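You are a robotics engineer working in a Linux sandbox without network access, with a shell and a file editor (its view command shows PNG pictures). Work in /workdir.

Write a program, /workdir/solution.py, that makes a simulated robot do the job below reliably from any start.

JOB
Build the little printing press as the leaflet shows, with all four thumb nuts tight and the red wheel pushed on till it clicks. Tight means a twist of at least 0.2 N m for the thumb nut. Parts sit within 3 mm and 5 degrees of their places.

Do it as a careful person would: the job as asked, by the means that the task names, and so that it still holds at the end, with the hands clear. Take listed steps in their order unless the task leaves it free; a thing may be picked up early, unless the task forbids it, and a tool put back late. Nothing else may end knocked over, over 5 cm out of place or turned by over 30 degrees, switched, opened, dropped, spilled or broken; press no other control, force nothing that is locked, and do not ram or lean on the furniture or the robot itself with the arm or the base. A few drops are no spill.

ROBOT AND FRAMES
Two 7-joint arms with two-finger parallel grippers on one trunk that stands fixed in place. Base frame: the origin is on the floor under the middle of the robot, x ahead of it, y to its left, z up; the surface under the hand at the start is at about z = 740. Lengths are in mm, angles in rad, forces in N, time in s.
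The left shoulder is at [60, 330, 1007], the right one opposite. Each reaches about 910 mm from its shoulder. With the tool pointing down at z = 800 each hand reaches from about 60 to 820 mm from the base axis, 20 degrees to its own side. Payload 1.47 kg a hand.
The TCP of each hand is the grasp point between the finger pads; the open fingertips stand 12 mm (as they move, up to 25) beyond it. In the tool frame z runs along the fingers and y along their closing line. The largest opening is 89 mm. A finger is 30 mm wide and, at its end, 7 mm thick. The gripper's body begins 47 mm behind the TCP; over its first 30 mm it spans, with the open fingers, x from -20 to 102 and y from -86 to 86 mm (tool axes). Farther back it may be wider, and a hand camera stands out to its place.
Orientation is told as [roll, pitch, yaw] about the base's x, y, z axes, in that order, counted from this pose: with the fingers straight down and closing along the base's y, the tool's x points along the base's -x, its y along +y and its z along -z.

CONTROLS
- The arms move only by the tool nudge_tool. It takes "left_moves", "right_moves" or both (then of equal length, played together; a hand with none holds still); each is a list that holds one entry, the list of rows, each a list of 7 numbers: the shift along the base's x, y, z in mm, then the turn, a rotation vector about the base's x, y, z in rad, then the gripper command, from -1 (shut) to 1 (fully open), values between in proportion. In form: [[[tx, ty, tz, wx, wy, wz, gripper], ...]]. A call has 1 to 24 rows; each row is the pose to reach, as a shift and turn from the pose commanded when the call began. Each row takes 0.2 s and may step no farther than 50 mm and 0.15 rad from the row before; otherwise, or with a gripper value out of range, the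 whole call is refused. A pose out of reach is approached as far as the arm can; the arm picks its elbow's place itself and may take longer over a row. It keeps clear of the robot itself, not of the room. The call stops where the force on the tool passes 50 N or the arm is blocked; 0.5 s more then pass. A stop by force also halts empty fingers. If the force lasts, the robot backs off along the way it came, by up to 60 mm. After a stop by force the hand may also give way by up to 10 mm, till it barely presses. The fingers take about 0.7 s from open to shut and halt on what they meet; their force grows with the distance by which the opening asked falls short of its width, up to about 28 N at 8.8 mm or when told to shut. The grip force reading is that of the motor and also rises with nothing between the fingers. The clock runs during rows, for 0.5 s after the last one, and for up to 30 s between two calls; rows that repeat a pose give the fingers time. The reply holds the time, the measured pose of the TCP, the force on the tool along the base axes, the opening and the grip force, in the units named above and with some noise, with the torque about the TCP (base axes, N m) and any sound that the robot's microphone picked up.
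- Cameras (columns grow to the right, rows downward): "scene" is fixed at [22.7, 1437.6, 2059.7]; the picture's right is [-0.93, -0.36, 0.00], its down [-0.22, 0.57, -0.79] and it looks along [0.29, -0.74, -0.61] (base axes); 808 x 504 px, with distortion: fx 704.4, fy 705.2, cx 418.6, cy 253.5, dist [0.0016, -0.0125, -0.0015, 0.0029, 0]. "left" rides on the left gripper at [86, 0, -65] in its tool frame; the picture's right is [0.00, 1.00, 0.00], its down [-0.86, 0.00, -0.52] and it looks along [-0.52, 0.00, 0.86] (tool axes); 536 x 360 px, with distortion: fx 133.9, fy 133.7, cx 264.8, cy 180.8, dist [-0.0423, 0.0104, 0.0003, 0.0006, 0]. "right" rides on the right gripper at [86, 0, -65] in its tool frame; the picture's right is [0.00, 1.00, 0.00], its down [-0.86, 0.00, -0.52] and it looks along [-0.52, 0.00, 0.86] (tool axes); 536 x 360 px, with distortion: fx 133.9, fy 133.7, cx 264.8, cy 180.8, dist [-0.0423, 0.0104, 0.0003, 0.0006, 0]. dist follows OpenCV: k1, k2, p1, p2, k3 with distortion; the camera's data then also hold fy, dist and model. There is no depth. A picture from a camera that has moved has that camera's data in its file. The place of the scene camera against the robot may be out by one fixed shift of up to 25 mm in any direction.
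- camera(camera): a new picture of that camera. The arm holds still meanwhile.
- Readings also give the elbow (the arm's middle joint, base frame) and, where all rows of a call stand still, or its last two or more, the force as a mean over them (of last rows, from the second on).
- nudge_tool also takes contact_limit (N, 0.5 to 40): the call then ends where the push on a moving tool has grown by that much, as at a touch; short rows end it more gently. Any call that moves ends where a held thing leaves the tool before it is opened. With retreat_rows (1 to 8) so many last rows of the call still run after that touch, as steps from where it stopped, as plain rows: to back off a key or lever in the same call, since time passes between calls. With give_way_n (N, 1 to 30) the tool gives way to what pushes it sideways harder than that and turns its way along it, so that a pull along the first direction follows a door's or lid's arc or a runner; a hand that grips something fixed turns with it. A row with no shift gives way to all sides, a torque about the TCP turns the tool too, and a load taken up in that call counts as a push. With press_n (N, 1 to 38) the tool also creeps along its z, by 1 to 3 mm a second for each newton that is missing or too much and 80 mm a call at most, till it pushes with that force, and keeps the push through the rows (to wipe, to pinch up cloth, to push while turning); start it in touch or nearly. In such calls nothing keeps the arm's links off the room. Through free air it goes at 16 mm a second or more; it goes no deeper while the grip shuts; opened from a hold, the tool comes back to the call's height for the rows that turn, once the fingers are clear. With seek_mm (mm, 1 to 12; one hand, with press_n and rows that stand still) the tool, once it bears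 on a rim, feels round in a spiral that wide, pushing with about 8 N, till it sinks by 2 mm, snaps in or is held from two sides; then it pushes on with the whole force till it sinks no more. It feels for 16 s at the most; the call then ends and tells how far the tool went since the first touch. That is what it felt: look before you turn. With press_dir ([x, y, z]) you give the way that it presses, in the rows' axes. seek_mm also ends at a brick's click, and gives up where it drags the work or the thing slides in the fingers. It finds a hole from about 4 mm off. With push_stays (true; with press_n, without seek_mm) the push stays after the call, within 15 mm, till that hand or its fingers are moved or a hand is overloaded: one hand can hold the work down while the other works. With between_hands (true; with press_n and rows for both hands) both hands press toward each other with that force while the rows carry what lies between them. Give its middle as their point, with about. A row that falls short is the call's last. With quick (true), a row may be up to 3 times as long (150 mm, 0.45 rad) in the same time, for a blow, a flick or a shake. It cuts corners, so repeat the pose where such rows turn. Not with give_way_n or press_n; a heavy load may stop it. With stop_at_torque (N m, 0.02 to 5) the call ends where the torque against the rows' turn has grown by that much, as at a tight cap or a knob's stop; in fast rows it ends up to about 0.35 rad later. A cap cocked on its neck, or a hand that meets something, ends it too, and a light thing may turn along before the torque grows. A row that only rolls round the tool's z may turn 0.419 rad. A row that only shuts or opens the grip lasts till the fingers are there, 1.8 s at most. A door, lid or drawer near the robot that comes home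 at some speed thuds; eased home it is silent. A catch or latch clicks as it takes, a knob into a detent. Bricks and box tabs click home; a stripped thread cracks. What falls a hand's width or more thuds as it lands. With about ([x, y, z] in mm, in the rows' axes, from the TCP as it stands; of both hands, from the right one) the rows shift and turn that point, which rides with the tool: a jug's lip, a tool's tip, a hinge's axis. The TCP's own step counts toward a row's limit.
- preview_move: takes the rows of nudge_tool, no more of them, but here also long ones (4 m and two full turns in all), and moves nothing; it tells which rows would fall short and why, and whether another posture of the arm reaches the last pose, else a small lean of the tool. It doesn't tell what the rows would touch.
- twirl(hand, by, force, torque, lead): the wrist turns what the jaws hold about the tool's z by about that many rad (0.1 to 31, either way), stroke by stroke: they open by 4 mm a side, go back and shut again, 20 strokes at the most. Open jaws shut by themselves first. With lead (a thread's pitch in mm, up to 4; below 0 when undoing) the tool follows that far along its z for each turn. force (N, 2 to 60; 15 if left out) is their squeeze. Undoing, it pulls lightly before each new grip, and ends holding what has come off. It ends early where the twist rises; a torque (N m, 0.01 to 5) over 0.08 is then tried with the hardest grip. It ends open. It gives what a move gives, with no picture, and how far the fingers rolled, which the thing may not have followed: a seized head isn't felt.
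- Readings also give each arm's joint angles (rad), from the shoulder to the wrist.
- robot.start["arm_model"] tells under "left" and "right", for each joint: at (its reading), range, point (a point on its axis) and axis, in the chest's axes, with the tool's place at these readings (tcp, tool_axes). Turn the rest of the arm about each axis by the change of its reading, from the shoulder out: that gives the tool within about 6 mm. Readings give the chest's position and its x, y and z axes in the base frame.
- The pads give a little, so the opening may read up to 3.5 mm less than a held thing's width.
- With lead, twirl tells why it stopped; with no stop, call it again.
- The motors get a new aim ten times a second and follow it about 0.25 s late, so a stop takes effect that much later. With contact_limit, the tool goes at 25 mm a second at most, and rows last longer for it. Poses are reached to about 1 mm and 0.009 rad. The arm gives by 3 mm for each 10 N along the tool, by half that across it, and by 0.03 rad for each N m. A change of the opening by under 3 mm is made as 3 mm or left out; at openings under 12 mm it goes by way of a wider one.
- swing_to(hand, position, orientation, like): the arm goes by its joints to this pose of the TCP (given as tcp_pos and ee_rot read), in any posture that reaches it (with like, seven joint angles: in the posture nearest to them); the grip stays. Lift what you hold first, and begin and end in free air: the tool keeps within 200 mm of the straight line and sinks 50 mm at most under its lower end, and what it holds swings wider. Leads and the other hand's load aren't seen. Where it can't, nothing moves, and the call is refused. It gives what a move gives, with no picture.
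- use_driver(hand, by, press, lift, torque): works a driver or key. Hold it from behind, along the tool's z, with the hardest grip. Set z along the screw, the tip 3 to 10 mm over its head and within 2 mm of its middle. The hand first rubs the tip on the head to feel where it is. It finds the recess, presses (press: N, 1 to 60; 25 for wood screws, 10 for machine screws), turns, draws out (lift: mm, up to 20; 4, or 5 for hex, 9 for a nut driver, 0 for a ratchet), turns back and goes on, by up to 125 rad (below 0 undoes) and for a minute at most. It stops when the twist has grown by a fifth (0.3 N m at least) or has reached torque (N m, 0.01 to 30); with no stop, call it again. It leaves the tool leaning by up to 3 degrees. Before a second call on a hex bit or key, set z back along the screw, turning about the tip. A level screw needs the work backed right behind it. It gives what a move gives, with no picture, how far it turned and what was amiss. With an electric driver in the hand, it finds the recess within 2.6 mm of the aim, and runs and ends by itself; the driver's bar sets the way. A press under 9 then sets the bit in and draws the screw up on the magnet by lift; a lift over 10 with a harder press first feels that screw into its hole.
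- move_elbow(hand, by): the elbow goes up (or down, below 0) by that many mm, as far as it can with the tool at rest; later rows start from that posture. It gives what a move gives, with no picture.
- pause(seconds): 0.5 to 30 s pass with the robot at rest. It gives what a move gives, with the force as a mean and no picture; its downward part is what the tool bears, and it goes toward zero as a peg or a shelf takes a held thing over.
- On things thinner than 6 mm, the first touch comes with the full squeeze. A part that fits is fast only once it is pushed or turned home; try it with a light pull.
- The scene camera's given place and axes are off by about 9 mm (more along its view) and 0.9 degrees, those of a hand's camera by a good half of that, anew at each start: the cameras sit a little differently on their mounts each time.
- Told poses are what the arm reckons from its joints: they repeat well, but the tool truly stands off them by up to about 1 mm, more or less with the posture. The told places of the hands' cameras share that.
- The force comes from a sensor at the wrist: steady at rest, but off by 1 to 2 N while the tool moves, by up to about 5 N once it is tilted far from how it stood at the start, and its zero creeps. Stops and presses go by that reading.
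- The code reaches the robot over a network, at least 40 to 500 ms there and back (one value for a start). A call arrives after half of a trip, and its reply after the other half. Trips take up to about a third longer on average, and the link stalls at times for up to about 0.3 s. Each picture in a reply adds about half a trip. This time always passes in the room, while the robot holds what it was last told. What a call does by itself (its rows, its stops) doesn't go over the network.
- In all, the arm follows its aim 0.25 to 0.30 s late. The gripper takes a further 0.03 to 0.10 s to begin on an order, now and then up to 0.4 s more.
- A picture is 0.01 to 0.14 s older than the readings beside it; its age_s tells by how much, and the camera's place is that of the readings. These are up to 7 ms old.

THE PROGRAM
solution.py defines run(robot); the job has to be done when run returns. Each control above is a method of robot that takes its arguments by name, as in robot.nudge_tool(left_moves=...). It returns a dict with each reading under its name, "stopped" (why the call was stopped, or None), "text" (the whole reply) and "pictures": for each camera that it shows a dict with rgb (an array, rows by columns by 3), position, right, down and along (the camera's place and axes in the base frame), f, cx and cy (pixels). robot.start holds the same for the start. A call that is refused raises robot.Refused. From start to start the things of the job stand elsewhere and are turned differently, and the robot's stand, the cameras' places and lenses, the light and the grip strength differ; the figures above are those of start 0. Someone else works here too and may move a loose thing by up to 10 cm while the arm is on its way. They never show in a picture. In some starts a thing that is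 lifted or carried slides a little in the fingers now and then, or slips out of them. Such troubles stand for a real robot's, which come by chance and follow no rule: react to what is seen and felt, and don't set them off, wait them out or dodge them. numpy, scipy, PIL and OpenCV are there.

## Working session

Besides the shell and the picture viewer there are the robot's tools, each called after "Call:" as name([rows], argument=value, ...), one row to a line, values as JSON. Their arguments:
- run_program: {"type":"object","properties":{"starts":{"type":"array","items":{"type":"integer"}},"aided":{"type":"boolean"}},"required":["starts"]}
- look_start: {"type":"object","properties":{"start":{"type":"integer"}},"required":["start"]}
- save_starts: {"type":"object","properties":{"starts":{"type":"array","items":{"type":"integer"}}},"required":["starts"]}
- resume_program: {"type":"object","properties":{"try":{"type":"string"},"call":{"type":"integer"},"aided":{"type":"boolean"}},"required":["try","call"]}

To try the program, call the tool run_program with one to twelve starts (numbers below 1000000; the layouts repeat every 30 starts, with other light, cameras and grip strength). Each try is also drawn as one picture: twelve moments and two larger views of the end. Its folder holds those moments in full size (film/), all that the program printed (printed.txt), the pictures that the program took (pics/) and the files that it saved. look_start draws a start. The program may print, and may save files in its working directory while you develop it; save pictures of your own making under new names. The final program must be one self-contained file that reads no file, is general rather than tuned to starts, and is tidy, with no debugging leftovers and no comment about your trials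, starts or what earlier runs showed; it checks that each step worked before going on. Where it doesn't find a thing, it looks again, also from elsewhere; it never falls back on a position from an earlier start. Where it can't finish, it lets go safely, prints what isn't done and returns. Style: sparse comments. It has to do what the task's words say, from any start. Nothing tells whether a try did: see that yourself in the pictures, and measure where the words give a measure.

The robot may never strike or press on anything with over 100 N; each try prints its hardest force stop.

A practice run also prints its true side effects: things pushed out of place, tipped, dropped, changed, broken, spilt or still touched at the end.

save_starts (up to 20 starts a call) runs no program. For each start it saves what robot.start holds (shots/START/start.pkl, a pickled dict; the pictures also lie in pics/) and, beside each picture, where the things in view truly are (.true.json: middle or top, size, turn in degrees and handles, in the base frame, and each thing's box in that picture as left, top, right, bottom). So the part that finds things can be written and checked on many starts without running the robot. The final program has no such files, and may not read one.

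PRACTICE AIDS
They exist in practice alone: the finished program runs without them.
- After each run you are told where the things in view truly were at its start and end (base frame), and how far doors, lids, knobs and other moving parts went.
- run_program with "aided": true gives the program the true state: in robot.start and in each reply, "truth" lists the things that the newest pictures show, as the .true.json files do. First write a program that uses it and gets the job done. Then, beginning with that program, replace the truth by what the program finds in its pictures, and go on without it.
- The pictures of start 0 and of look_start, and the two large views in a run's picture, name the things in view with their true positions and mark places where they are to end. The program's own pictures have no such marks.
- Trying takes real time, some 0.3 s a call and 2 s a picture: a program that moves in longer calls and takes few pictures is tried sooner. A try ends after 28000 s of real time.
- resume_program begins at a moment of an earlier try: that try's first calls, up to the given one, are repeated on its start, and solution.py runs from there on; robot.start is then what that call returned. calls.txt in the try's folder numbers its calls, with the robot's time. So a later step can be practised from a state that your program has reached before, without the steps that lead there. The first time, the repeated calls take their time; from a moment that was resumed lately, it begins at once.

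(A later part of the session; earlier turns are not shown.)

```bash
cd /workdir/dev; cat src/a_math.py src/b_solid.py src/c_parts.py src/d_arm.py
```

```text
"""Builds the proof press: bearings, rollers, bed, bridges, thumb nuts and hand wheel."""
import copy
import functools
import itertools

import cv2
import numpy as np
from scipy.spatial.transform import Rotation

EX, EY, EZ = np.eye(3)
DOWN = np.diag([-1.0, 1.0, -1.0])
TABLE = 740.0
HANDS = ("left", "right")
OPEN = 88.8
REACH = 643.0
HOVER = 55.0
PITCH = 1.0
STEP = 2 * np.pi / 45
CAMERA = (86, 0, -65)
PINE = (0.2, -0.36)


def vec(*a):
    return np.array(a, float)


def unit(v):
    return v / np.maximum(np.linalg.norm(v, axis=-1, keepdims=True), 1e-12)


def rot(v):
    return cv2.Rodrigues(np.asarray(v, float))[0]


def rotvec(R):
    return Rotation.from_matrix(R).as_rotvec()


def wrap(a, period=2 * np.pi):
    return (a + period / 2) % period - period / 2


def pose(p=(0, 0, 0), R=np.eye(3)):
    T = np.eye(4)
    T[:3, :3], T[:3, 3] = R, p
    return T


def flat(x, y, z, yaw=0.0):
    return pose((x, y, z), rot(EZ * yaw))


def inv(T):
    return pose(-T[:3, :3].T @ T[:3, 3], T[:3, :3].T)


def apply(T, P):
    return np.asarray(P, float) @ T[:3, :3].T + T[:3, 3]


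def twist(d):
    return pose(d[:3], rot(d[3:]))


def shifted(T, d):
    return T + pose(d) - np.eye(4)


def nudged(T, d, about):
    """T shifted by d[:3] and turned by d[3:] about one of its points, in the base's axes."""
    R = rot(d[3:]) @ T[:3, :3]
    return pose(apply(T, about) + d[:3] - R @ about, R)


def heading(T):
    return float(np.arctan2(T[1, 0], T[0, 0]))


def apart(A, B):
    return float(np.linalg.norm(A[:3, 3] - B[:3, 3])), float(np.linalg.norm(rotvec(A[:3, :3] @ B[:3, :3].T)))


# ---------------------------------------------------------------- shapes

def prism(outline, axis, lo, hi, stuff):
    """A convex outline in the two other axes, drawn out along `axis`."""
    outline = np.array(outline, float)
    return np.array([np.insert(outline, axis, v, axis=1) for v in (lo, hi)]), stuff


def box(x, y, z, stuff):
    return prism([(x[0], y[0]), (x[1], y[0]), (x[1], y[1]), (x[0], y[1])], 2, *z, stuff)


def rod(radius, axis, lo, hi, stuff, at=(0, 0), sides=24):
    a = np.arange(sides) * 2 * np.pi / sides
    return prism(np.c_[np.cos(a), np.sin(a)] * radius + at, axis, lo, hi, stuff)


class Solid:
    """A union of convex pieces, with sample points along their edges."""

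    def __init__(self, pieces, step=2.0):
        self.pieces = pieces
        self.stuff = np.array([stuff for _, stuff in pieces] + [""])
        self.corners = np.concatenate([rings.reshape(-1, 3) for rings, _ in pieces])
        self.low, self.high = self.corners.min(0), self.corners.max(0)
        self.middle = (self.low + self.high) / 2
        self.radius = np.linalg.norm(self.corners - self.middle, axis=1).max()
        normals, levels, edges, self.first, corner, face = [], [], [], [], 0, 0
        for (a, b), _ in pieces:
            n, i = len(a), np.arange(len(a))
            j = np.roll(i, -1)
            N = unit(np.vstack([np.cross(a[j] - a, b - a), np.cross(a[1] - a[0], a[2] - a[0]),
                                np.cross(b[1] - b[0], b[2] - b[0])]))
            on = np.vstack([a, a[0], b[0]])
            N *= np.sign(np.sum(N * (on - (a.mean(0) + b.mean(0)) / 2), 1))[:, None]
            normals.append(N)
            levels.append(np.sum(N * on, 1))
            edges.append(np.vstack([np.c_[i, j, i, 0 * i + n], np.c_[i + n, j + n, i, 0 * i + n + 1],
                                    np.c_[j, j + n, i, j]]) + (corner, corner, face, face))
            self.first.append(face)
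            corner, face = corner + 2 * n, face + n + 2
        self.normals, self.levels, edges = np.vstack(normals), np.concatenate(levels), np.vstack(edges)
        count = np.linalg.norm(self.corners[edges[:, 0]] - self.corners[edges[:, 1]], axis=1) // step + 1
        share = np.concatenate([(np.arange(c) + 0.5) / c for c in count])[:, None]
        edges = np.repeat(edges, count.astype(int), 0)
        a, b = self.corners[edges[:, 0]], self.corners[edges[:, 1]]
        points = a + (b - a) * share
        bare = self.distances(points) > -0.05
        self.points, self.tangents, self.flanks = points[bare], unit(b - a)[bare], self.normals[edges[bare, 2:]]
        self.probes = np.vstack([self.corners, self.points[::2]])

    def cast(self, origin, rays):
        """Range, piece and face normal at the first hit of each ray."""
        slope = (rays @ self.normals.T).astype(np.float32)
        slope[np.abs(slope) < 1e-7] = 1e-7
        t = (self.levels - self.normals @ origin).astype(np.float32) / slope
        entering = np.where(slope < 0, t, -np.inf)
        near = np.maximum.reduceat(entering, self.first, axis=1)
        far = np.minimum.reduceat(np.where(slope > 0, t, np.inf), self.first, axis=1)
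        near[(near >= far) | (near <= 0)] = np.inf
        piece, reach = near.argmin(1), near.min(1)
        face = (entering == reach[:, None]).argmax(1)
        return reach, np.where(np.isfinite(reach), piece, -1), self.normals[face]

    def distances(self, P):
        """A lower bound of each point's distance, negative inside."""
        return np.maximum.reduceat(P @ self.normals.T - self.levels, self.first, axis=1).min(1)

    def distance(self, P, cap):
        return self.distances(P[np.all((P > self.low - cap) & (P < self.high + cap), 1)]).min(initial=cap)


def clearance(movers, obstacles, cap, floor=TABLE):
    """The least distance, up to `cap`, between two lists of (solid, pose)."""
    least = cap
    for A, TA in movers:
        lowest = apply(TA, A.corners)[:, 2].min()
        least = min(least, lowest - floor)
        for B, TB in obstacles:
            if np.linalg.norm(apply(TA, A.middle) - apply(TB, B.middle)) < A.radius + B.radius + cap \
                    and lowest < apply(TB, B.corners)[:, 2].max() + cap:
                M = inv(TB) @ TA
                least = min(least, B.distance(apply(M, A.probes), cap), A.distance(apply(inv(M), B.probes), cap))
    return least




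# ---------------------------------------------------------------- the gripper and the kit

def fingertip(gap):
    return np.sqrt(55 ** 2 - (gap / 2 - 9) ** 2) - 29.9


@functools.lru_cache(None)
def gripper(gap):
    g, t = gap / 2, fingertip(gap)
    pieces = [prism([(-20, -47), (30, -47), (38, -90), (38, -170), (-38, -170), (-38, -104)], 1, -50, 50, "hand"),
              box((-55, -30), (-18, 18), (-113, -79), "hand"),
              rod(48, 2, -280, -165, "hand", sides=8)]
    swing = np.arcsin((g - 9) / 55)
    joint, elbow = (vec(35 + r * np.sin(swing + a), r * np.cos(swing + a) - 89) for r, a in ((55, 0), (50, 0.42)))
    links = [(g + 5, t - 44), joint + (1, 7), elbow + (3, 7), elbow + (7.5, 1), elbow + (7, -5), (45, -100), (14, -76)]
    links = cv2.convexHull(np.float32(links))[:, 0]
    finger = np.array([(g, t), (g + 7, t), (g + 17, t - 30), (g + 18, t - 44), (g, t - 44)])
    for s in (-1, 1):
        pieces += [prism(finger * (s, 1), 0, -15.3, 15.3, "hand"), prism(links * (s, 1), 0, -15, 15, "hand"),
                   box((-7, 7), (s * g, s * (g + 13.5)), (t - 30, t - 6.6), "hand")]
    camera = [box((76, 110), (-16, 16), (-98, -55), "hand"),
              prism([(30, -110), (80, -78), (92, -95), (30, -130)], 1, -14, 14, "hand")]
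    return Solid(pieces + camera, 4.0), Solid(pieces[:1] + pieces[3:], 50.0)


def frame_pieces():
    half = [[(10.4, 50), (54, 50), (54, 128), (13.4, 128), (10.4, 123)],
            [(53, 50), (75.6, 50), (75.6, 84), (72.6, 88), (53, 88)],
            [(74, 50), (86, 50), (86, 69), (74, 69)],
            [(84.4, 50), (104, 50), (104, 88), (87.4, 88), (84.4, 84)]]
    pieces = [box((-72, 72), (-125, 125), (0, 39), "wood")]
    for x in (-60, 60):
        pieces.append(box((x - 6, x + 6), (-104, 104), (38, 51), "green"))
        for s in (-1, 1):
            pieces += [prism(np.array(o) * (s, 1), 0, x - 6, x + 6, "green") for o in half]
            pieces.append(rod(3, 2, 127, 151, "steel", (x, s * 42), 12))
    return pieces


def bearing_pieces(floor, leg, stuff):
    """An H in plan; `leg` is the outline of one side of its U, without the flanges' outer edge."""
    half, top = leg[0][0], leg[-1][1]
    pieces = [box((-9.4, 9.4), (-half, half), floor, stuff)]
    for s in (-1, 1):
        pieces.append(prism(np.array(leg + [(10, top), (10, 0)]) * (s, 1), 0, -6.4, 6.4, stuff))
        for x in ((-9.4, -6.4), (6.4, 9.4)):
            pieces.append(prism(np.array(leg + [(15, top), (15, 0)]) * (s, 1), 0, *x, stuff))
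    return pieces


def roller_pieces(radius, length, stuff, thick, end=-70.5):
    return [rod(thick, 0, end, 70.5, "steel", sides=12), rod(radius, 0, -length, length, stuff, sides=32)]


def wheel_pieces():
    a = np.arange(31) * np.pi / 15
    u = np.c_[np.cos(a), np.sin(a)]
    pieces = [rod(11.5, 0, -9, 11.5, "red"), rod(9.3, 0, -11, -8, "cap", sides=16)]
    return pieces + [prism([p * 43, p * 52, q * 52, q * 43], 0, -5.6, 5.6, "red") for p, q in zip(u, u[1:])]


FRAME = Solid(frame_pieces())
LEAFLET = Solid([prism([(-6, 0), (190, 0), (190, 340), (86, 340)], 1, -235, 235, "paper")], 12.0)
STORES = Solid([box((255, 445), (-720, -460), (0, 120), "tins"), box((185, 345), (440, 620), (0, 20), "paper")], 12.0)
RACK = Solid([box((-41, 41), (-45, 45), (0, 11), "wood")], 5.0)
BED_REST = Solid([box((-66, 66), (-50, 50), (0, 16), "wood")], 5.0)
WHEEL_REST = Solid([box((-23, 23), (-46, 46), (0, 30), "wood")], 5.0)


ALL_ROUND = range(-180, 180, 5)
ROUGH = 2.0


class Kind:
    """How a sort of part looks, lies, may be pinched and goes into the frame.

    It comes to its seat against `way`, from `rise` off; it may be let go up to `drop` before it gets there,
    and is then still `short` of home. `play` holds the one or two axes along which it may have to be felt in.
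    The closing fingers may swing it into one of its `slants`."""

    def __init__(self, name, pieces, stuff, seats, rise, play, pinches, spin=None, flips=True, way=EZ, drop=2, short=0,
                 rest=None, shelf=0, tips=(), knob=None, slants=()):
        self.name, self.solid, self.stuff, self.seats, self.rise = name, Solid(pieces), stuff, seats, rise
        self.spin, self.flips, self.way, self.drop, self.short, self.knob = spin, flips, way, drop, short, knob
        self.rest, self.shelf, self.lies = rest, shelf, np.array([rot(np.radians(tip)) for tip in [(0, 0, 0), *tips]])
        self.width = min((self.solid.high - self.solid.low)[:2])
        spins = [np.eye(3)] if spin is None else [rot(spin * a) for a in np.radians(range(0, 360, 6))]
        self.turns = np.array([pose(R=rot(EZ * a) @ R) for a in (0, np.pi)[:1 + flips] for R in spins])
        self.slanted = np.array([turn @ slant for slant in (np.eye(4), *slants) for turn in self.turns])
        if len(play) == 1:
            self.rub = np.interp(np.arange(20), (0, 5, 15, 19), (0, 1, -1, 0))[:, None] * play[0]
        else:
            share = np.sqrt(np.arange(44) / 43)[:, None]
            self.rub = share * (np.cos(19 * share) * play[0] + np.sin(19 * share) * play[1])
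        self.holds, self.widths, self.penalties = map(np.array, zip(*itertools.chain(*pinches)))

    @functools.lru_cache(None)
    def fits(self, g):
        """Whether the part clears the hand in this grasp, but for the pads."""
        G, hand = self.holds[g], gripper(round(self.widths[g] + 4))[0]
        return min(hand.distance(apply(inv(G), self.solid.probes), 1), self.solid.distance(apply(G, hand.probes), 1)) > 0.1

    def lying(self, R, shelf=0):
        return pose(vec(0, 0, TABLE + shelf - (self.solid.corners @ R[2]).min()) - R @ self.solid.middle * (1, 1, 0), R)

    def like(self, T, other):
        """Of the poses that look the same as T, the nearest to the other."""
        return max(T @ self.turns, key=lambda M: np.sum(M[:3, :3] * other[:3, :3]))

    def toppled(self, T):
        """T turned the shortest way into one in which the part can lie."""
        ups = (self.lies @ self.turns[:, None, :3, :3])[..., 2, :].reshape(-1, 3)
        up = T[:3, :3] @ ups[(ups @ T[2, :3]).argmax()]
        return nudged(T, np.r_[0, 0, 0, unit(np.cross(up, EZ)) * np.arccos(min(up[2], 1))], self.solid.middle)


def pinch(centre, close, width, sinks, angles=range(-60, 61, 5), aside=0, corners=(), penalty=0):
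    """Grasps that close on a part along `close`, lean about that line and sink past `centre`.

    Leaning fingers may also stand aside by one of `corners`, so that their low corner is at the part."""
    for angle, (rank, sink), corner in itertools.product(np.radians(angles), enumerate(sinks), (0, *corners)):
        z = rot(close * angle) @ (EX if close[2] else -EZ)
        x = np.cross(close, z)
        if not corner or 0.1 < abs(x[2]) < 0.85:
            tcp = centre + (aside - corner * np.sign(x[2] * z[2])) * x + (sink - fingertip(width)) * z
            for sign in (1, -1):
                yield pose(tcp, np.c_[sign * x, sign * close, z]), width, penalty + 0.05 * rank + 0.03 * corner


def level(degrees):
    return rot(EZ * np.radians(degrees)) @ EX


def bearing_pinches(z):
    return [pinch((0, 0, z), EX, 18.7, (4, 2, 0, -2, -4), ALL_ROUND),
            pinch((0, 0, z), EY, 30, (6, 4, 1), ALL_ROUND, corners=[9], penalty=0.5)] \
        + [pinch((0, 0, z), level(a), 34.5, (4, 1), corners=[5], penalty=ROUGH) for a in (44, 58, 72, 108, 122, 136)]


def roller(name, radius, pieces, stuff, seats, rise, flips=True, more=()):
    pinches = [pinch((0, 0, 0), EY, 2 * radius, (0.3 * radius + 0.8, 0.25 * radius), corners=[8]), *more]
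    return Kind(name, pieces, stuff, seats, rise, [EX], pinches, EX, flips, rest=RACK, shelf=8)


TIPPED = [(0, 90, 0), (90, 0, 0), (180, 0, 0)]
BRONZE = Kind("bronze bearing", bearing_pieces((0, 7.7), [(5.1, 0), (5.1, 16.3), (8.2, 20)], "bronze"), "bronze",
              [(60, 0, 51), (-60, 0, 51)], 83, [EX], bearing_pinches(10), drop=66, tips=TIPPED)
DRIVE = roller("drive roller", 18, roller_pieces(18, 49.5, "steel", 5, -99) + [rod(9, 0, -79, -73, "steel", sides=12)],
               "steel", [(0, 0, 64)], 86, flips=False)
GUIDE = roller("guide roller", 9, roller_pieces(9, 52.3, "orange", 4), "orange", [(0, 80, 73), (0, -80, 73)], 28,
               more=[pinch((44, 0, 0), EY, 18, (7, 4), range(30, 61, 5), corners=[10], penalty=2 * ROUGH)])
BED = Kind("bed", [box((-53, 53), (-110, 110), (0, 6), "brown")]
           + [box((-40, 40), (y - 5.7, y + 5.7), (6, 22), "steel") for y in (-104, 104)], "brown",
           [(0, 0, 82)], 78, [EX], [pinch((0, 104, 14), EY, 12, (5.5, 3.5, 1.5, -1))], rest=BED_REST, shelf=16,
           slants=[nudged(np.eye(4), vec(0, 0, 0, -a, 0, 0), vec(0, 104, 14)) for a in (0.13, 0.26)])
TOP = roller("top roller", 20, roller_pieces(20, 49.5, "rubber", 4.6), "rubber", [(0, 0, 108)], 45)
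WHITE = Kind("white bearing", bearing_pieces((13.2, 26), [(5.6, 0), (5.6, 26)], "white"), "white",
             [(60, 0, 100), (-60, 0, 100)], 34, [EX], bearing_pinches(18), drop=22, tips=TIPPED, knob=(0, 0, 26))
BRIDGE = Kind("bridge", [box((-10, 10), (-54, 54), (0, 8), "black"), rod(6.6, 2, 7, 25.7, "steel", sides=16)]
              + [rod(4.1, 2, 7, 8.02, "hole", (0, y), 12) for y in (-42, 42)], "black",
              [(60, 0, 128), (-60, 0, 128)], 29, [EX, EY],
              [pinch((0, 0, 4), EX, 20, (1, 0, -1), ALL_ROUND, corners=[10]), pinch((0, 0, 17), EY, 13.4, (6, 3), penalty=0.7),
               pinch((0, 0, 20), EY, 13.4, (3, 1.5, 0), corners=[-3, -5], penalty=ROUGH),
               pinch((0, 26, 4), EZ, 8, (8, 5), ALL_ROUND, penalty=2 * ROUGH)]
              + [pinch((0, 0, 17), level(a), 13.4, (5, 2), corners=[8], penalty=ROUGH) for a in range(0, 180, 15)],
              drop=8, tips=[(0, 90, 0), (0, 101, 0), (159, 0, 0)])
NUT = Kind("thumb nut", [rod(12.3, 2, 5, 15, "yellow"), rod(7.5, 2, 0, 6, "yellow"), rod(3.1, 2, -0.02, 15.02, "hole", sides=12)],
           "yellow", [(x, y, 136) for x in (60, -60) for y in (42, -42)], 15, [EX, EY],
           [pinch((0, 0, 10), EY, 24.8, (7, 5, 3, 1), ALL_ROUND, corners=[8, 13])], EZ, False, short=6, tips=[(0, 44, 0), (0, 90, 0), (180, 0, 0)])
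WHEEL = Kind("wheel", wheel_pieces(), "red", [(-90, 0, 64)], 24, [EY, EZ],
             [pinch((-4, 0, -0.7), EY, 22.6, (0,), range(-80, -24, 5), 15),
              pinch((-4, 0, -0.7), EY, 22.6, (0,), range(-20, -9, 5), 15, penalty=0.6),
              pinch((4, 0, -0.7), EY, 22.6, (0,), range(25, 81, 5), -15, penalty=ROUGH),
              pinch((0, 0, 47.5), EX, 11.2, (7, 4), range(-20, 21, 5), penalty=0.5)], EX, False, -EX, drop=8, short=3,
             rest=WHEEL_REST, shelf=6, tips=[(0, a, 0) for a in (90, -90, 66, -66)], knob=(-5.6, 0, 0))
KINDS = (BRONZE, DRIVE, GUIDE, BED, TOP, WHITE, BRIDGE, NUT, WHEEL)
BOLD_FIRST = (WHEEL, BED, TOP, GUIDE, DRIVE, BRIDGE, WHITE, NUT, BRONZE)


class Thing:
    def __init__(self, kind, T):
        self.kind, self.solid, self.T = kind, kind.solid, T
        self.seat = self.hold = self.width = self.origin = None

    @property
    def middle(self):
        return apply(self.T, self.solid.middle)


# ---------------------------------------------------------------- arms

class Trouble(Exception):
    """A step did not go as planned."""


class Stuck(Exception):
    """The job can't go on."""


def stance(T):
    """A tool pose as position, lean (a level rotation vector) and yaw."""
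    axis = np.cross(-EZ, T[:3, 2])
    lean = unit(axis) * np.arctan2(np.linalg.norm(axis), -T[2, 2])
    return np.r_[T[:3, 3], lean[:2], heading(rot(-lean) @ T[:3, :3] @ DOWN)]


def tool_pose(s):
    return pose(s[:3], rot((s[3], s[4], 0)) @ rot(EZ * s[5]) @ DOWN)


def alike(tools, T, angle):
    """How nearly these tool poses are turned like T, from 0 to 1."""
    return np.exp(-(np.abs(tools[:, :3, :3] - T[:3, :3]).max((1, 2)) / angle) ** 2)


def spread(way, pace):
    """Poses along straight legs between stances, each leg eased in and out."""
    poses = []
    for a, b in zip(way, way[1:]):
        d = b - a
        size = max(np.linalg.norm(d[:3]) / 48, (np.linalg.norm(d[3:5]) + abs(d[5])) / 0.145) / pace
        if size > 1e-3:
            steps = np.ones(int(size) + 2 if size > 0.3 else 1)
            steps[[0, -1]] = 0.5
            poses += [tool_pose(a + d * s) for s in np.cumsum(steps) / steps.sum()]
    return poses


class Arm:
    def __init__(self, rig, hand):
        self.rig, self.hand = rig, hand
        model, chest = rig.reading["arm_model"][hand], vec(*rig.reading["chest position"])
        self.zero, self.limits = np.array(model["at"]), np.array(model["range"])
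        self.pivots, self.axes = np.array(model["point"]) + chest, unit(np.array(model["axis"]))
        self.tool = pose(np.array(model["tcp"]) + chest, np.array(model["tool_axes"]).T)
        self.shoulder = self.pivots[0]
        self.side = np.sign(self.shoulder[1])
        self.aim, self.asked, self.load, self.mount, self.shunned = self.T, OPEN, None, np.eye(4), []

    def get(self, name):
        return np.array(self.rig.reading[f"{self.hand}_{name}"], float)

    @property
    def T(self):
        return pose(self.get("tcp_pos"), Rotation.from_euler("xyz", self.get("ee_rot")).as_matrix() @ DOWN)

    @property
    def q(self):
        return self.get("joint angles")

    @property
    def gap(self):
        return float(np.clip(self.get("finger_gap"), 0, OPEN))

    @property
    def force(self):
        return self.get("force")

    def chain(self, q):
        R, t, axes, pivots = np.eye(3), np.zeros(3), [], []
        for axis, pivot, angle in zip(self.axes, self.pivots, q - self.zero):
            axes.append(R @ axis)
            pivots.append(R @ pivot + t)
            turn = rot(axis * angle)
            t, R = t + R @ (pivot - turn @ pivot), R @ turn
        return pose(t, R) @ self.tool, np.array(axes), np.array(pivots)

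    def stretch(self, T):
        """How far the wrist would be from the shoulder."""
        back = T[..., :3, 3] - 246.8 * T[..., :3, 2] - self.shoulder
        along = np.sum(back * T[..., :3, 2], -1)
        return np.hypot(along, np.sqrt(np.maximum(np.sum(back ** 2, -1) - along ** 2, 0)) - 76)

    def spans(self, tools):
        """Which of these tool poses are neither too far nor, as the hand rises from them, too near."""
        stretches = [self.stretch(shifted(tools, h * EZ)) for h in (0, 60, 120, 180)]
        return (stretches[0] <= REACH) & (np.min(stretches, 0) > 222)

    def aversion(self, tools):
        """A cost for tool poses like those at which something has failed."""
        return sum((0.6 * alike(tools, T, 0.4) * (np.linalg.norm(tools[:, :2, 3] - T[:2, 3], axis=1) < 60)
                    for T in self.shunned), np.zeros(len(tools)))

    def solve(self, q, T, free=1.0):
        """The least joint motion that brings the tool to T, as the robot would make it."""
        scale = vec(1e-3, 1e-3, 1e-3, 0.3, 0.3, 0.3)
        for _ in range(10):
            now, axes, pivots = self.chain(q)
            error = np.r_[T[:3, 3] - now[:3, 3], cv2.Rodrigues(T[:3, :3] @ now[:3, :3].T)[0][:, 0]] * scale
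            if np.abs(error).max() < 5e-4:
                return q, np.linspace(pivots[4], pivots[3], 10)
            J = np.vstack([np.cross(axes, now[:3, 3] - pivots).T, axes.T]) * scale[:, None] * free
            q = q + J.T @ np.linalg.solve(J @ J.T + 1e-5 * np.eye(6), error)
        return q, None

    def follow(self, q, poses, obstacles=()):
        """The joint angles after these poses, or None if the arm can't follow them."""
        low, high = np.minimum(self.limits[:, 0] + 0.07, self.q - 0.1), np.maximum(self.limits[:, 1] - 0.07, self.q + 0.1)
        for T in poses:
            q, forearm = self.solve(q, T)
            if forearm is None or np.any(q < low) or np.any(q > high) \
                    or not 250 < np.linalg.norm(forearm[0] - self.shoulder) < REACH + 3:
                return None
            lowest = forearm[:, 2].min() - TABLE
            if lowest < 80 or lowest < 300 and any(B.distance(apply(inv(TB), forearm), 80) < 70 for B, TB in obstacles):
                return None
        return q

    def upright(self, T, obstacles=()):
        """Joint angles for this pose with the elbow on top, or None."""
        s = stance(T)
        q = vec(np.arctan2(s[1] - self.shoulder[1], s[0] - self.shoulder[0]), 0.2, 0, 1.6, 0, 1.0, 0)
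        seed, axes, _ = self.chain(q)
        q[6] = np.sign(axes[6, 2]) * wrap(s[5] - stance(seed)[5])
        a = stance(self.chain(q)[0])
        s[5] = a[5] + wrap(s[5] - a[5])
        for share in (0.35, 0.7, 1.0):
            q, _ = self.solve(q, tool_pose(a + (s - a) * share), vec(1, 1, 0, 1, 1, 1, 1))
        q[6] = wrap(q[6])
        return self.follow(q, [T], obstacles)

    def reaches(self, poses, obstacles=()):
        """Whether the arm can stand at the first of these poses and go on through the others."""
        q = self.upright(poses[0], obstacles)
        end = None if q is None else self.follow(q, poses[1:], obstacles)
        return end is not None and max(abs(q[6]), abs(end[6])) < 2.85

    def raised(self, s, height):
        s = np.r_[s[:2], max(height, s[2]), s[3:]]
        for _ in range(40):
            if self.stretch(tool_pose(s)) <= REACH:
                break
            s[:2] -= 5 * unit(s[:2] - self.shoulder[:2])
        return s

    def climb(self, s, height):
        """Stances from s up to this height, as straight up as the arm's reach allows."""
        way = [self.raised(s, h) for h in np.linspace(s[2], height, 9)]
        straight = sum(np.all(w[:2] == s[:2]) for w in way)
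        return [s] + [way[k] for k in sorted({max(straight - 1, 0), min(straight + 2, 8), 8})]

    def route(self, here, q, goal, room, obstacles):
        """Poses that lead to `goal` with `room` to spare, and the joints there."""
        a, b = stance(here), stance(goal)
        turn = wrap(b[5] - a[5])
        ends = [(here[:3, 3], min(room(here), 3.5) - 1.5), (goal[:3, 3], np.clip(room(goal), 1, 3.5) - 1.5)]
        yaws = (a[5] + turn, a[5] + turn - np.copysign(2 * np.pi, turn))
        for (margin, slope), b[5] in itertools.product([(12, 0.3), (5, 0.05)], yaws):
            for rise in (None, 0, 30, 60, 100, 150, 210):
                height = max(a[2], b[2]) + (rise or 0)
                way = [a, b] if rise is None else self.climb(a, height) + self.climb(b, height)[::-1]
                if all(room(T) >= min([margin] + [r + slope * max(0, np.linalg.norm(T[:2, 3] - p[:2]) - 8) for p, r in ends])
                       for T in spread(way, margin / 36)):
                    poses = spread(way, min(margin / 12, 0.7 if self.load else 1.0))
                    after = self.follow(q, poses, obstacles)
                    if after is not None:
                        return poses, after
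                    if rise:
                        break
        return None

    def drive(self, poses, room):
        """Follows a route, slowly and by touch where there is little room."""
        narrow = [room(T) < 8 for T in (self.T, *poses)]
        for slow, leg in itertools.groupby(range(len(poses)), lambda k: narrow[k] or narrow[k + 1]):
            if not self.send([poses[k] for k in leg], **({"contact_limit": 15} if slow else {})):
                return False
        return True

    def send(self, poses, gaps=None, sprung=False, **mode):
        """Runs rows through these poses; False if they were cut short. A hand that is held up goes back.

        The rows count from where the tool is or, if it is `sprung` by what it bears on, from its last aim."""
        origin, done, idle = self.aim if sprung else self.T, 0, self.force
        gaps = np.broadcast_to(self.asked if gaps is None else gaps, len(poses))
        if poses and apart(origin, poses[0])[1] > 0.145:
            poses, gaps = [origin @ pose(R=rot(rotvec((inv(origin) @ poses[0])[:3, :3]) / 2)), *poses], [gaps[0], *gaps]
        while done < len(poses):
            count = sum(1 for _ in itertools.takewhile(lambda T: apart(T, origin)[1] < 2.6, poses[done:done + 24]))
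            way = [origin, *poses[done:done + count]]
            reply = self.nudge(way, gaps[done:], **mode)
            origin, done = way[-1], done + count
            if reply["stopped"] or "out of reach" in reply["text"]:
                return False
            if apart(self.T, origin)[0] > 5 and np.linalg.norm(self.force) > np.linalg.norm(idle) + 12:
                self.nudge(way[::-1], [self.asked] * count)
                self.shunned.append(origin)
                raise Trouble("the hand was held up")
        return True

    def nudge(self, way, gaps, **mode):
        rows = [np.r_[(T - way[0])[:3, 3], rotvec(T[:3, :3] @ way[0][:3, :3].T), np.clip(2 * gap / OPEN - 1, -1, 1)].tolist()
                for T, gap in zip(way[1:], gaps)]
        reply = self.rig.call("nudge_tool", **{f"{self.hand}_moves": [rows]}, **mode)
        self.aim, self.asked = self.T if reply["stopped"] else way[-1], float(gaps[len(rows) - 1])
        self.check_load()
        return reply

    def check_load(self):
        if self.load and abs(self.gap - self.load.width) > 3:
            raise Trouble(f"the {self.load.kind.name} slipped")

    def line(self, *goals, pace=0.6, hold=1, sprung=False, **mode):
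        way = np.array([stance(T) for T in (self.aim if sprung else self.T, *goals)])
        way[:, 5] = np.unwrap(way[:, 5])
        return self.send(spread(way, pace) + [goals[-1]] * hold, sprung=sprung, **mode)

    def creep(self, *goals, limit=4, sprung=False):
        """Goes slowly through these poses till something is touched; tells how far it stays off the last."""
        self.line(*goals, pace=0.06, sprung=sprung, contact_limit=limit)
        return apart(self.T, goals[-1])[0]

    def jaws(self, gap):
        self.load = None
        self.send([self.T], gap)

    def swing(self, T):
        """Goes to T by the joints, ending with the elbow on top; False if the robot finds no way."""
        try:
            self.rig.call("swing_to", hand=self.hand, position=T[:3, 3].tolist(), like=self.upright(T).tolist(),
                          orientation=Rotation.from_matrix(T[:3, :3] @ DOWN).as_euler("xyz").tolist())
        except Trouble:
            return False
        self.check_load()
        return True
```

```bash
cd /workdir/dev; cat src/e0_colours.py src/e_eye.py src/f_find.py
```

```text
# ---------------------------------------------------------------- colours

# A one-layer network: a pixel's colour against the table's (TONES), to the stuff that it shows (STUFFS).
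TONES = np.float32([
    [0.78, -11.14, 13.97, 6.07, 2.27, -0.11, -1.25, -10.01, 3.71, 13.38, -13.84],
    [0.65, -1.91, -2.89, 1.43, -0.16, -6.66, -1.19, -1.14, 1.55, 0.38, -0.79],
    [-1.82, -0.51, 4.16, 2.34, 0.52, -0.59, 1.78, 0.72, 0.66, 1.33, -3.08],
    [-0.98, -9.81, 4.67, 7.60, -81.35, 5.72, 7.30, -18.56, 0.84, 10.23, -0.91],
    [1.43, -4.02, -1.93, -1.10, -9.67, -0.87, 1.80, -5.02, 4.15, 3.07, -0.51],
    [-0.41, -0.46, 0.67, 0.93, -0.42, -1.35, 1.35, 0.45, 0.76, 0.59, -1.46],
    [-1.76, 1.18, -0.64, 0.53, 0.31, 1.98, 0.03, 0.42, 1.28, 0.62, 2.79],
])
STUFFS = {
    "table": [-1.94, -0.13, -2.63, 2.47, -0.14, 3.89, -0.81, 3.85, -3.56, 6.65, -1.61, -2.17],
    "wood": [0.13, 1.59, 1.00, 2.80, -0.52, -0.11, 1.32, -4.83, 0.10, 0.78, 3.46, -2.07],
    "green": [0.50, -1.38, -1.44, -4.64, 0.52, 0.59, 3.71, 1.02, -1.31, -2.36, -0.00, 0.10],
    "red": [-0.29, 0.73, 1.99, 4.84, -1.61, -0.14, -3.44, 0.50, 0.54, 1.21, -0.98, -0.89],
    "orange": [-3.19, -5.56, -0.23, -1.51, -0.81, 2.94, 3.49, -0.43, -1.73, -0.02, -3.05, 1.52],
    "brown": [-3.74, -5.40, 0.06, 2.69, 0.10, 0.68, -1.46, -3.13, -2.52, -3.26, 3.20, 0.27],
    "yellow": [2.76, 2.12, 2.32, -3.20, 0.95, 1.42, 5.26, 2.65, 1.09, 1.37, 0.46, -0.13],
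    "bronze": [0.51, -0.14, 1.17, -0.35, 1.22, 3.73, 4.44, -1.70, -1.20, -0.67, 0.50, 1.08],
    "white": [0.06, 3.87, -1.14, 2.24, 1.33, 0.26, -2.27, -0.14, 1.46, -1.52, -1.88, -0.27],
    "steel": [-0.69, -0.10, 1.18, 0.97, -0.29, -1.66, -3.87, 0.59, 1.97, -1.76, 2.65, 0.58],
    "black": [3.68, 3.33, -1.34, -4.52, 0.33, -3.93, -2.26, 2.06, 4.20, -0.36, -1.57, -1.82],
    "rubber": [2.20, 1.11, -0.91, -1.83, -1.13, -7.64, -4.15, -0.45, 0.94, -0.02, -1.20, 3.97],
}


# ---------------------------------------------------------------- seeing

def table_grid(step, z=TABLE, x=(280, 880), y=(-700, 500)):
    return np.stack(np.meshgrid(np.arange(*x, step), np.arange(*y, step), [z], indexing="ij"), -1)[:, :, 0]


def paint(image, points, value):
    cv2.fillConvexPoly(image, cv2.convexHull(np.round(points * 8).astype(np.int32)), value, cv2.LINE_8, 3)


def screened(eye, P, solids):
    """Which of these points lie behind these solids."""
    hidden, rays, ranges = np.zeros(len(P), bool), unit(P - eye), np.linalg.norm(P - eye, axis=1)
    for S, T in solids:
        offset = apply(T, S.middle) - eye
        near = ~hidden & (np.linalg.norm(np.cross(rays, offset), axis=1) < S.radius) & (ranges > np.linalg.norm(offset) - S.radius)
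        if near.any():
            hidden[near] = S.cast(apply(inv(T), eye), rays[near] @ T[:3, :3])[0] < ranges[near] - 1.0
    return hidden


def showing(thing, tool, others):
    """The share of a part that the hand's camera would see from this tool pose."""
    P = apply(thing.T, thing.solid.probes[::len(thing.solid.probes) // 25])
    return 1 - screened(apply(tool, CAMERA), P, others).mean()


class View:
    """One picture of a hand camera."""

    def __init__(self, picture, arm):
        self.arm, self.tool, self.gap = arm, arm.T, arm.gap
        u, _, v = np.linalg.svd(np.array([picture["right"], picture["down"], picture["along"]], float).T)
        self.told = pose(picture["position"], u @ v)
        self.focal = vec(picture["f"], picture.get("fy", picture["f"]))
        self.centre = vec(picture["cx"], picture["cy"])
        self.lens = np.array(picture.get("dist", np.zeros(5)), float)
        self.rgb = np.asarray(picture["rgb"][:int(self.centre[1] + 0.74 * self.focal[1])], np.float32) / 255
        self.linear = self.rgb ** 2.2
        self.size = vec(*self.rgb.shape[1::-1])
        self.fingers = (gripper(round(self.gap))[1], self.tool)

    @property
    def T(self):
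        return self.told @ self.arm.mount

    def project(self, Q):
        """Pixels of points that are given in the camera's frame."""
        k1, k2, p1, p2, k3 = self.lens
        z = np.maximum(Q[..., 2], 1.0)
        x, y = Q[..., 0] / z, Q[..., 1] / z
        r2 = np.minimum(x * x + y * y, 6.5)
        f = 1 + r2 * (k1 + r2 * (k2 + r2 * k3))
        return np.stack([x * f + 2 * p1 * x * y + p2 * (r2 + 2 * x * x),
                         y * f + p1 * (r2 + 2 * y * y) + 2 * p2 * x * y], -1) * self.focal + self.centre

    def pixels(self, P):
        return self.project(apply(inv(self.T), P))

    def inside(self, uv, border=5):
        return np.all((uv > border) & (uv < self.size - border), -1)

    def density(self, P):
        """Pixels per square millimetre at these points, as the camera faces them; nil outside the picture."""
        Q = apply(inv(self.T), P)
        return self.inside(self.project(Q)) * self.focal.prod() / np.sum(Q ** 2, -1)

    def odds(self):
        """For each stuff, the log odds that a pixel shows it."""
        q = np.log(cv2.GaussianBlur(self.rgb, (0, 0), 0.6) + 0.02)
        tone = np.dstack([q[..., 0] - q[..., 1], q[..., 2] - q[..., 1], q[..., 1]])
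        uv = self.pixels(table_grid(12.0)).reshape(-1, 2)
        samples = self.sample(tone, uv[None, self.inside(uv)])[0]
        table = np.median(samples[np.argsort(np.abs(samples[:, :2] - PINE) @ (2, 1))[:int(0.7 * len(samples))]], 0)
        tone -= table
        bare = np.exp(-np.sum((tone / np.float32([0.07, 0.2, 1])) ** 2, 2, keepdims=True))
        small = cv2.resize(np.dstack([tone * bare, bare]), None, fx=0.25, fy=0.25, interpolation=cv2.INTER_AREA)
        small = cv2.GaussianBlur(small, (0, 0), 2.5) + 0.05 * cv2.GaussianBlur(small, (0, 0), 10)
        around = cv2.resize(small[..., :3] / (small[..., 3:] + 1e-3), tone.shape[1::-1])
        layer = np.tanh(np.dstack([tone - around, around + np.float32([0, 0, table[2] + 0.7])]) @ TONES[:-1] + TONES[-1])
        p = {stuff: np.exp(layer @ np.float32(w[:-1]) + w[-1]) for stuff, w in STUFFS.items()}
        total = sum(p.values())
        odds = {stuff: np.clip(np.log(a / (0.6 * p["table"] + 0.04 * (total - a) + 1e-9)), -3, 3) for stuff, a in p.items()}
        return {**odds, "cap": -odds["red"]}

    def uncovered(self, solids):
        """A mask of the pixels that neither the gripper nor these solids fill."""
        mask = np.ones(self.rgb.shape[:2], np.float32)
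        for S, T in [self.fingers, *solids]:
            for rings, _ in S.pieces:
                Q = apply(inv(self.T) @ T, rings.reshape(-1, 3))
                a, b = Q[Q[:, 2] > 5, None], Q[Q[:, 2] <= 5]
                if len(a):
                    cuts = a + (b - a) * (a[..., 2:] - 5) / (a[..., 2:] - b[:, 2:])
                    paint(mask, self.project(np.vstack([a[:, 0], cuts.reshape(-1, 3)])), 0)
        return mask

    def hidden(self, P, others):
        return screened(self.T[:3, 3], P, [self.fingers, *others])

    def edges(self, S, M, others, most=350):
        """The clean visible edges of S at pose M in the camera's frame: points, pixels, outward normals, stuffs."""
        eye = inv(M)[:3, 3]
        facing = np.einsum("nij,nj->ni", S.flanks, S.points - eye) < 0
        sharp = np.sum(S.flanks[:, 0] * S.flanks[:, 1], 1) < 0.8
        Q = apply(M, S.points)
        i = np.nonzero(((facing[:, 0] != facing[:, 1]) | facing[:, 0] & sharp) & self.inside(self.project(Q)))[0]
        i = i[::max(1, len(i) // (3 * most), int(0.5 * np.linalg.norm(eye - S.middle) / self.focal[0]))]
        ranges = np.linalg.norm(Q[i], axis=1)
        across = np.cross(unit(S.points[i] - eye), S.tangents[i])
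        keep = (S.cast(eye, unit(S.points[i] - eye))[0] > ranges - 0.4) & (np.linalg.norm(across, axis=1) > 0.25)
        P, along, across = S.points[i][keep], S.tangents[i][keep], unit(across[keep])
        uv = self.project(apply(M, P))
        normal = unit(self.project(apply(M, P + 0.1 * along)) - uv)[:, ::-1] * (-1, 1)
        pixel = across * (0.1 / np.sum((self.project(apply(M, P + 0.1 * across)) - uv) * normal, 1))[:, None]
        a, b, c, d = (S.cast(eye, unit(P + pixel * s - eye)) for s in (-1.5, -0.05, 0.05, 1.5))

        def same(p, q):
            smooth = (np.sum(p[2] * q[2], 1) > 0.75) & (np.abs(np.minimum(p[0], 1e4) - np.minimum(q[0], 1e4)) < 15)
            return (S.stuff[p[1]] == S.stuff[q[1]]) & ((p[1] < 0) | smooth)

        outline = S.stuff[b[1]] != S.stuff[c[1]]
        plain = (S.stuff[a[1]] == S.stuff[b[1]]) & (S.stuff[c[1]] == S.stuff[d[1]])
        keep = np.where(outline, plain, ~same(b, c) & same(a, b) & same(c, d))
        for s in (-2, 2):
            keep[keep] = ~self.hidden(apply(self.T @ M, (P + pixel * s)[keep]), others)
        flip = b[0] > c[0]
        normal[flip] *= -1
        stuff = S.stuff[np.where(flip, c[1], b[1])]
        keep &= stuff != "wood"
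        return P[keep], uv[keep], normal[keep], stuff[keep], outline[keep]

    def sample(self, image, uv, border=cv2.BORDER_REPLICATE):
        uv = uv.astype(np.float32)
        return cv2.remap(image, uv[..., 0], uv[..., 1], cv2.INTER_LINEAR, borderMode=border)

    def steps(self, uv, normal, stuff, outline, reach):
        """Offset and strength of the likeliest colour step along each normal; an outline has its stuff within."""
        s = np.arange(-reach - 1, reach + 1.01, 0.25)
        line = uv[:, None] + s[:, None] * normal[:, None]
        profile = sum(self.sample(self.linear, line + k * normal[:, None, ::-1] * (-1, 1)) for k in (-1, 0, 1)) / 3
        ahead, behind, s = profile[:, 6:], profile[:, :-6], s[3:-3]
        slope = np.linalg.norm(ahead - behind, axis=2)
        contrast = np.linalg.norm(np.log((ahead + 0.015) / (behind + 0.015)), axis=2)
        peak = (slope[:, 1:-1] >= slope[:, 2:]) & (slope[:, 1:-1] > slope[:, :-2])
        fitting = np.full(contrast.shape, 0.6 if reach <= 4 else 0.0)
        for name in STUFFS.keys() & set(stuff[outline]):
            i = outline & (stuff == name)
            within, beyond = (self.sample(self.odds[name], line[i, 3:-3] + d * normal[i, None]) for d in (-1.3, 1.3))
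            fitting[i] = np.clip(0.45 + 0.1 * within + 0.15 * (within - beyond), 0.1, 1)
        merit = peak * (np.minimum(contrast, 1) * fitting * np.exp(-(s / reach) ** 2))[:, 1:-1]
        row, j = np.arange(len(uv)), merit.argmax(1) + 1
        left, top, right = slope[row, j - 1], slope[row, j], slope[row, j + 1]
        offset = s[j] + np.clip(0.125 * (left - right) / np.minimum(left - 2 * top + right, -1e-9), -0.25, 0.25)
        return offset, np.clip(contrast[row, j] / 0.4, 0, 1) ** 2 * fitting[row, j] * (merit.max(1) > 0)


def align(S, views, place, sigma, reaches, others=()):
    """Fits parameters so that the edges of S at place(x, k), in camera k's frame, lie on those in the pictures.

    Also tells what share of the outline was met, and the parameters' remaining spread."""
    sigma = np.array(sigma, float)
    x, support, H = np.zeros(len(sigma)), 0.0, np.eye(len(sigma))
    for reach in reaches:
        found = []
        for k, view in enumerate(views):
            P, uv, normal, stuff, outline = view.edges(S, place(x * sigma, k), others)
            if len(P):
                offset, weight = view.steps(uv, normal, stuff, outline, reach)
                found.append((k, P, uv + normal * offset[:, None], normal, weight, outline))
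        if not found:
            return x * sigma, 0.0, sigma

        def misses(y):
            return np.concatenate([np.sum((views[k].project(apply(place(y * sigma, k), P)) - uv) * n, 1)
                                   for k, P, uv, n, _, _ in found])

        weight, outline = (np.concatenate([f[j] for f in found]) for j in (4, 5))
        miss = misses(x)
        J = np.array([misses(x + 1e-3 * e) - miss for e in np.eye(len(x))]).T * 1e3
        step = np.zeros(len(x))
        for scale in reach * np.linspace(0.6, 0.25, 6):
            w = weight / (1 + ((miss + J @ step) / max(scale, 0.5)) ** 2) ** 2 / (0.25 * reach) ** 2 / 3
            H = J.T @ (J * w[:, None]) + np.eye(len(x))
            step = -np.linalg.solve(H, J.T @ (w * miss) + x)
        x = x + step
        support = float(np.sum(weight * np.exp(-((miss + J @ step) / 0.8) ** 2)) / (np.where(outline, 1, 0.6).sum() + 3))
    return x * sigma, support, np.sqrt(np.diag(np.linalg.inv(H))) * sigma


def settle(S, T, views, sigma, reaches=(3, 2, 1.5, 1.5), others=()):
    cameras = [inv(view.T) for view in views]
    d, support, spread_ = align(S, views, lambda x, k: cameras[k] @ nudged(T, x, S.middle), sigma, reaches, others)
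    return nudged(T, d, S.middle), support, spread_


def calibrate(views, F, reaches):
    """Finds the frame's pose together with the camera's true place on its hand."""
    arm = views[0].arm
    cameras = [view.T for view in views]
    sigma = [6, 6, 0.3, 0.001, 0.001, 0.03] + [4, 4, 5, 0.01, 0.01, 0.01] + [0.3, 0.3, 0.3, 1e-3, 1e-3, 1e-3] * len(views)

    def place(x, k):
        return inv(cameras[k] @ twist(x[6:12]) @ twist(x[12 + 6 * k:18 + 6 * k])) @ F @ twist(x[:6])

    x, support, _ = align(FRAME, views, place, sigma, reaches)
    arm.mount = arm.mount @ twist(x[6:12])
    return F @ twist(x[:6]), support


# ---------------------------------------------------------------- finding things

def likeness(S, T, views, others):
    """The mean odds of the right colours over what should show of S at T, and how many pixels that is."""
    aims = S.low + (S.high - S.low) * (np.arange(500)[:, None] * vec(0.8192, 0.6710, 0.5497) % 1)
    total = count = 1e-6
    for view in views:
        eye = apply(inv(T), view.T[:3, 3])
        rays = unit(aims - eye)
        reach, piece, _ = S.cast(eye, rays)
        P, stuff = apply(T, eye + rays[piece >= 0] * reach[piece >= 0, None]), S.stuff[piece[piece >= 0]]
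        area = np.abs(unit(S.middle - eye)) @ ((S.high - S.low).prod() / (S.high - S.low))
        weight = view.density(P) * ~view.hidden(P, others) * area / len(aims)
        for name in view.odds.keys() & set(stuff):
            i = stuff == name
            total += view.sample(view.odds[name], view.pixels(P[None, i]))[0] @ weight[i]
            count += weight[i].sum()
    return total / count, count


def match(S, poses, views, masks, reach, step):
    """That one of the poses, shifted along the table by up to `reach`, whose silhouettes cover the best colours."""
    centre = apply(poses[0], S.middle)
    n, m = int(1.5 * S.radius / step) + 1, int(reach / step)
    line = np.arange(-n - m, n + m + 1) * step
    grid = centre + np.stack(np.meshgrid(line, line, [0], indexing="ij"), -1)[:, :, 0]
    stuffs = sorted(views[0].odds.keys() & set(S.stuff))
    ends = np.cumsum([2 * rings.shape[1] for rings, _ in S.pieces])[:-1]
    scores = np.zeros((len(poses), 2 * m + 1, 2 * m + 1))
    for view, mask in zip(views, masks):
        eye, uv = view.T[:3, 3], view.pixels(grid)
        maps = [view.sample(view.odds[stuff] * mask, uv, cv2.BORDER_CONSTANT) for stuff in stuffs]
        weight = (eye[2] - centre[2]) / np.linalg.norm(eye - centre) ** 2
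        for score, T in zip(scores, poses):
            P = apply(T, S.corners)
            P = eye + (P - eye) * (eye[2] - centre[2]) / np.maximum(eye[2] - P[:, 2:], 10)
            canvas = np.zeros((2 * n + 1,) * 2, np.uint8)
            for points, stuff in zip(np.split((P - centre)[:, 1::-1] / step + n, ends), S.stuff):
                paint(canvas, points, stuffs.index(stuff) + 1 if stuff in stuffs else 0)
            for k, image in enumerate(maps):
                score += weight * cv2.matchTemplate(image, np.float32(canvas == k + 1), cv2.TM_CCORR)
    k, i, j = np.unravel_index(scores.argmax(), scores.shape)
    return shifted(poses[k], vec(i - m, j - m, 0) * step)


def best_views(S, T, views, others, most=6):
    P = apply(T, S.probes[::len(S.probes) // 25])
    worth = [np.sum(view.density(P) * ~view.hidden(P, others)) for view in views]
    return [views[k] for k in np.argsort(worth)[::-1][:most] if worth[k] > 0.1 * max(worth)]


def turned(S, T, angles):
    return [nudged(T, vec(0, 0, 0, 0, 0, a), S.middle) for a in angles]


def locate(S, poses, views, masks, reach):
    """A coarse match, then a finer one about it."""
    step = max(S.radius / 18, 1.5)
    T = match(S, poses, views, masks, reach, step)
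    return match(S, turned(S, T, np.radians([0, -8, -4, 4, 8])), views, masks, 2 * step, step / 2)


def peaks(stuff, grid, size, views, masks):
    """Places on this grid where the pictures agree on a colour, the likeliest first."""
    total, seen = 0.0, 0.0
    for view, mask in zip(views, masks):
        uv, weight = view.pixels(grid), np.sqrt(view.density(grid))
        total += weight * view.sample(view.odds[stuff] * mask, uv)
        seen += weight * view.sample(mask, uv)
    score = cv2.GaussianBlur(total / (seen + 0.25 * np.sqrt(len(views))), (0, 0), size / 12)
    while score.max() > 0.15:
        place = grid.reshape(-1, 3)[score.argmax()]
        score[np.linalg.norm(grid - place, axis=2) < 1.3 * size] = 0
        yield place


def bareness(S, T, views, others):
    """What share of the table round about S looks bare."""
    a = np.arange(24) * np.pi / 12
    u, P = np.c_[np.cos(a), np.sin(a), 0 * a], apply(T, S.corners)
    ring = np.vstack([P[(P @ u.T).argmax(0)] + u * d for d in (7, 16)]) * (1, 1, 0) + TABLE * EZ
    bare = count = 1e-6
    for view in views:
        weight = view.density(ring) * ~view.hidden(ring, [(S, T), *others])
        bare += weight @ (view.sample(view.odds["table"], view.pixels(ring[None]))[0] > 0)
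        count += weight.sum()
    return bare / count


def find_frame(views):
    masks = [view.uncovered([]) for view in views]
    for x, y, _ in itertools.islice(peaks("green", table_grid(3.0, TABLE + 70), 120, views, masks), 4):
        F = locate(FRAME, turned(FRAME, flat(x, y, TABLE), np.radians(range(-80, 90, 10))), views, masks, 90)
        colour, pixels = likeness(FRAME, F, views, [])
        if colour > 1.3 and pixels > 1000:
            return F
    return None


def find_leaflet(F, views):
    """Where the leaflet stands from the frame: at the longest edge from which on paper shows."""
    grid, paper, seen = apply(F, table_grid(3.0, 0, (110, 300), (-480, 420))), 0.0, 1e-9
    for view in views:
        uv = view.pixels(grid)
        weight = view.density(grid) * view.sample(view.uncovered([(FRAME, F)]), uv)
        paper, seen = paper + weight * view.sample(view.odds["white"], uv), seen + weight
    edge = cv2.matchTemplate(np.float32(paper / seen), np.float32(np.outer(np.repeat([-1, 1], 6), np.ones(143))), cv2.TM_CCORR)
    foot, middle = np.unravel_index(edge.argmax(), edge.shape)
    return flat(110 + 3 * (foot + 5), 3 * (middle + 71) - 480, 0)


def rested(kind, T):
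    """T put level on the table or on the part's rest, where it is nearly so."""
    for R, shelf in itertools.product(kind.lies, (kind.shelf, 0)):
        lean = np.cross(T[:3, :3] @ R[2], EZ)
        even = nudged(T, np.r_[0, 0, 0, lean], kind.solid.middle)
        even[2, 3] = kind.lying(R, shelf)[2, 3]
        if T[2, :3] @ R[2] > np.cos(0.06) and abs(even[2, 3] - T[2, 3]) < 4:
            return even
    return T


class Find:
    """A part fitted to the pictures. Its mark is well above nil if it is really there; its score ranks it among rivals."""

    def __init__(self, kind, T, views, others, doubt=1.0):
        S, self.views = kind.solid, best_views(kind.solid, T, views, others)
        sway = doubt * (0.01 + kind.shelf / 160)
        sigma = [4, 4, doubt * (1 + kind.shelf / 3), sway, sway, 0.1]
        T, _, _ = settle(S, T, self.views, sigma, (7, 4, 3, 2)[kind is not BED:], others)
        self.T, self.support, _ = settle(S, rested(kind, T), self.views, [2, 2, 0.3, 0.003, 0.003, 0.03], (2, 1.5), others)
        self.colour, self.pixels = likeness(S, self.T, self.views, others)
        self.score = self.support + 0.2 * self.colour
        self.mark = min(self.support - 0.2, self.score - 0.55, self.pixels / 40 - 1)


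def identify(kind, place, views, masks, others, tipped, floor):
    """The best fit of a part near this place, however it is turned; with `tipped`, however it lies."""
    S, finds = kind.solid, []
    for k, R in enumerate(kind.lies if tipped else kind.lies[:1]):
        T = shifted(kind.lying(R, floor or kind.shelf * (k == 0)), place * (1, 1, 0))
        near = best_views(S, T, views, others)
        span = 1 if kind is NUT and abs(R[2, 2]) > 0.9 else 180
        for flip in (0, 180)[:1 + (span > 1 and (k > 0 or not kind.flips))] if near else ():
            yaws = np.radians(np.arange(0, span, 12) + flip - 84)
            rough = locate(S, turned(S, T, yaws), near, [masks[view] for view in near], max(0.8 * S.radius, 14))
            finds.append(Find(kind, rough, views, others))
            finds[-1].score -= 0.02 * (k > 0 or flip > 0)
    finds.sort(key=lambda find: -find.score)
    for find in finds[:2] if tipped and len(views) > 1 else ():
        leaning = Find(kind, find.T, views, others, 25 if kind.rest is None else 2)
        leaning.score -= 0.06
        if clearance([(S, leaning.T)], others, 4, 0) < 4 or bareness(S, leaning.T, leaning.views, others) < 0.7:
            finds.append(leaning)
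    return max(finds, key=lambda find: find.score, default=None)


def discover(kind, wanted, views, others, grid, tipped):
    """The likeliest parts of this kind over this grid, which lies on the table or on a floor above it."""
    S, found, others, floor = kind.solid, [], list(others), np.round(grid[0, 0, 2] - TABLE)
    masks = {view: view.uncovered([(B, TB) for B, TB in others if not floor or kind.stuff in B.stuff]) for view in views}
    height = kind.lying(np.eye(3), kind.shelf)[2, 3] + S.middle[2] - TABLE
    grid = grid + EZ * (min(height, 30) if tipped else height)

    def vacant(p, margin):
        return all(B.distance(apply(inv(TB), p[None]), 20) > margin and np.linalg.norm(apply(TB, B.middle) - p) > 12
                   for B, TB in others)

    places = (p for p in peaks(kind.stuff, grid, max(kind.width, 20), views, masks.values()) if vacant(p, 4))
    for place in itertools.islice(places, wanted + 4):
        find = identify(kind, place, views, masks, others, tipped, floor)
        if find:
            find.mark -= max(0, 0.6 - bareness(S, find.T, find.views, others))
            if find.mark > 0.08 and vacant(apply(find.T, S.middle), 0):
                found.append(find)
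                others.append((S, find.T))
                masks.update({view: mask * view.uncovered([(S, find.T)]) for view, mask in masks.items()})
        if sum(find.mark > 0.28 for find in found) >= wanted:
            break
    return sorted(found, key=lambda find: -find.mark)[:wanted]
```

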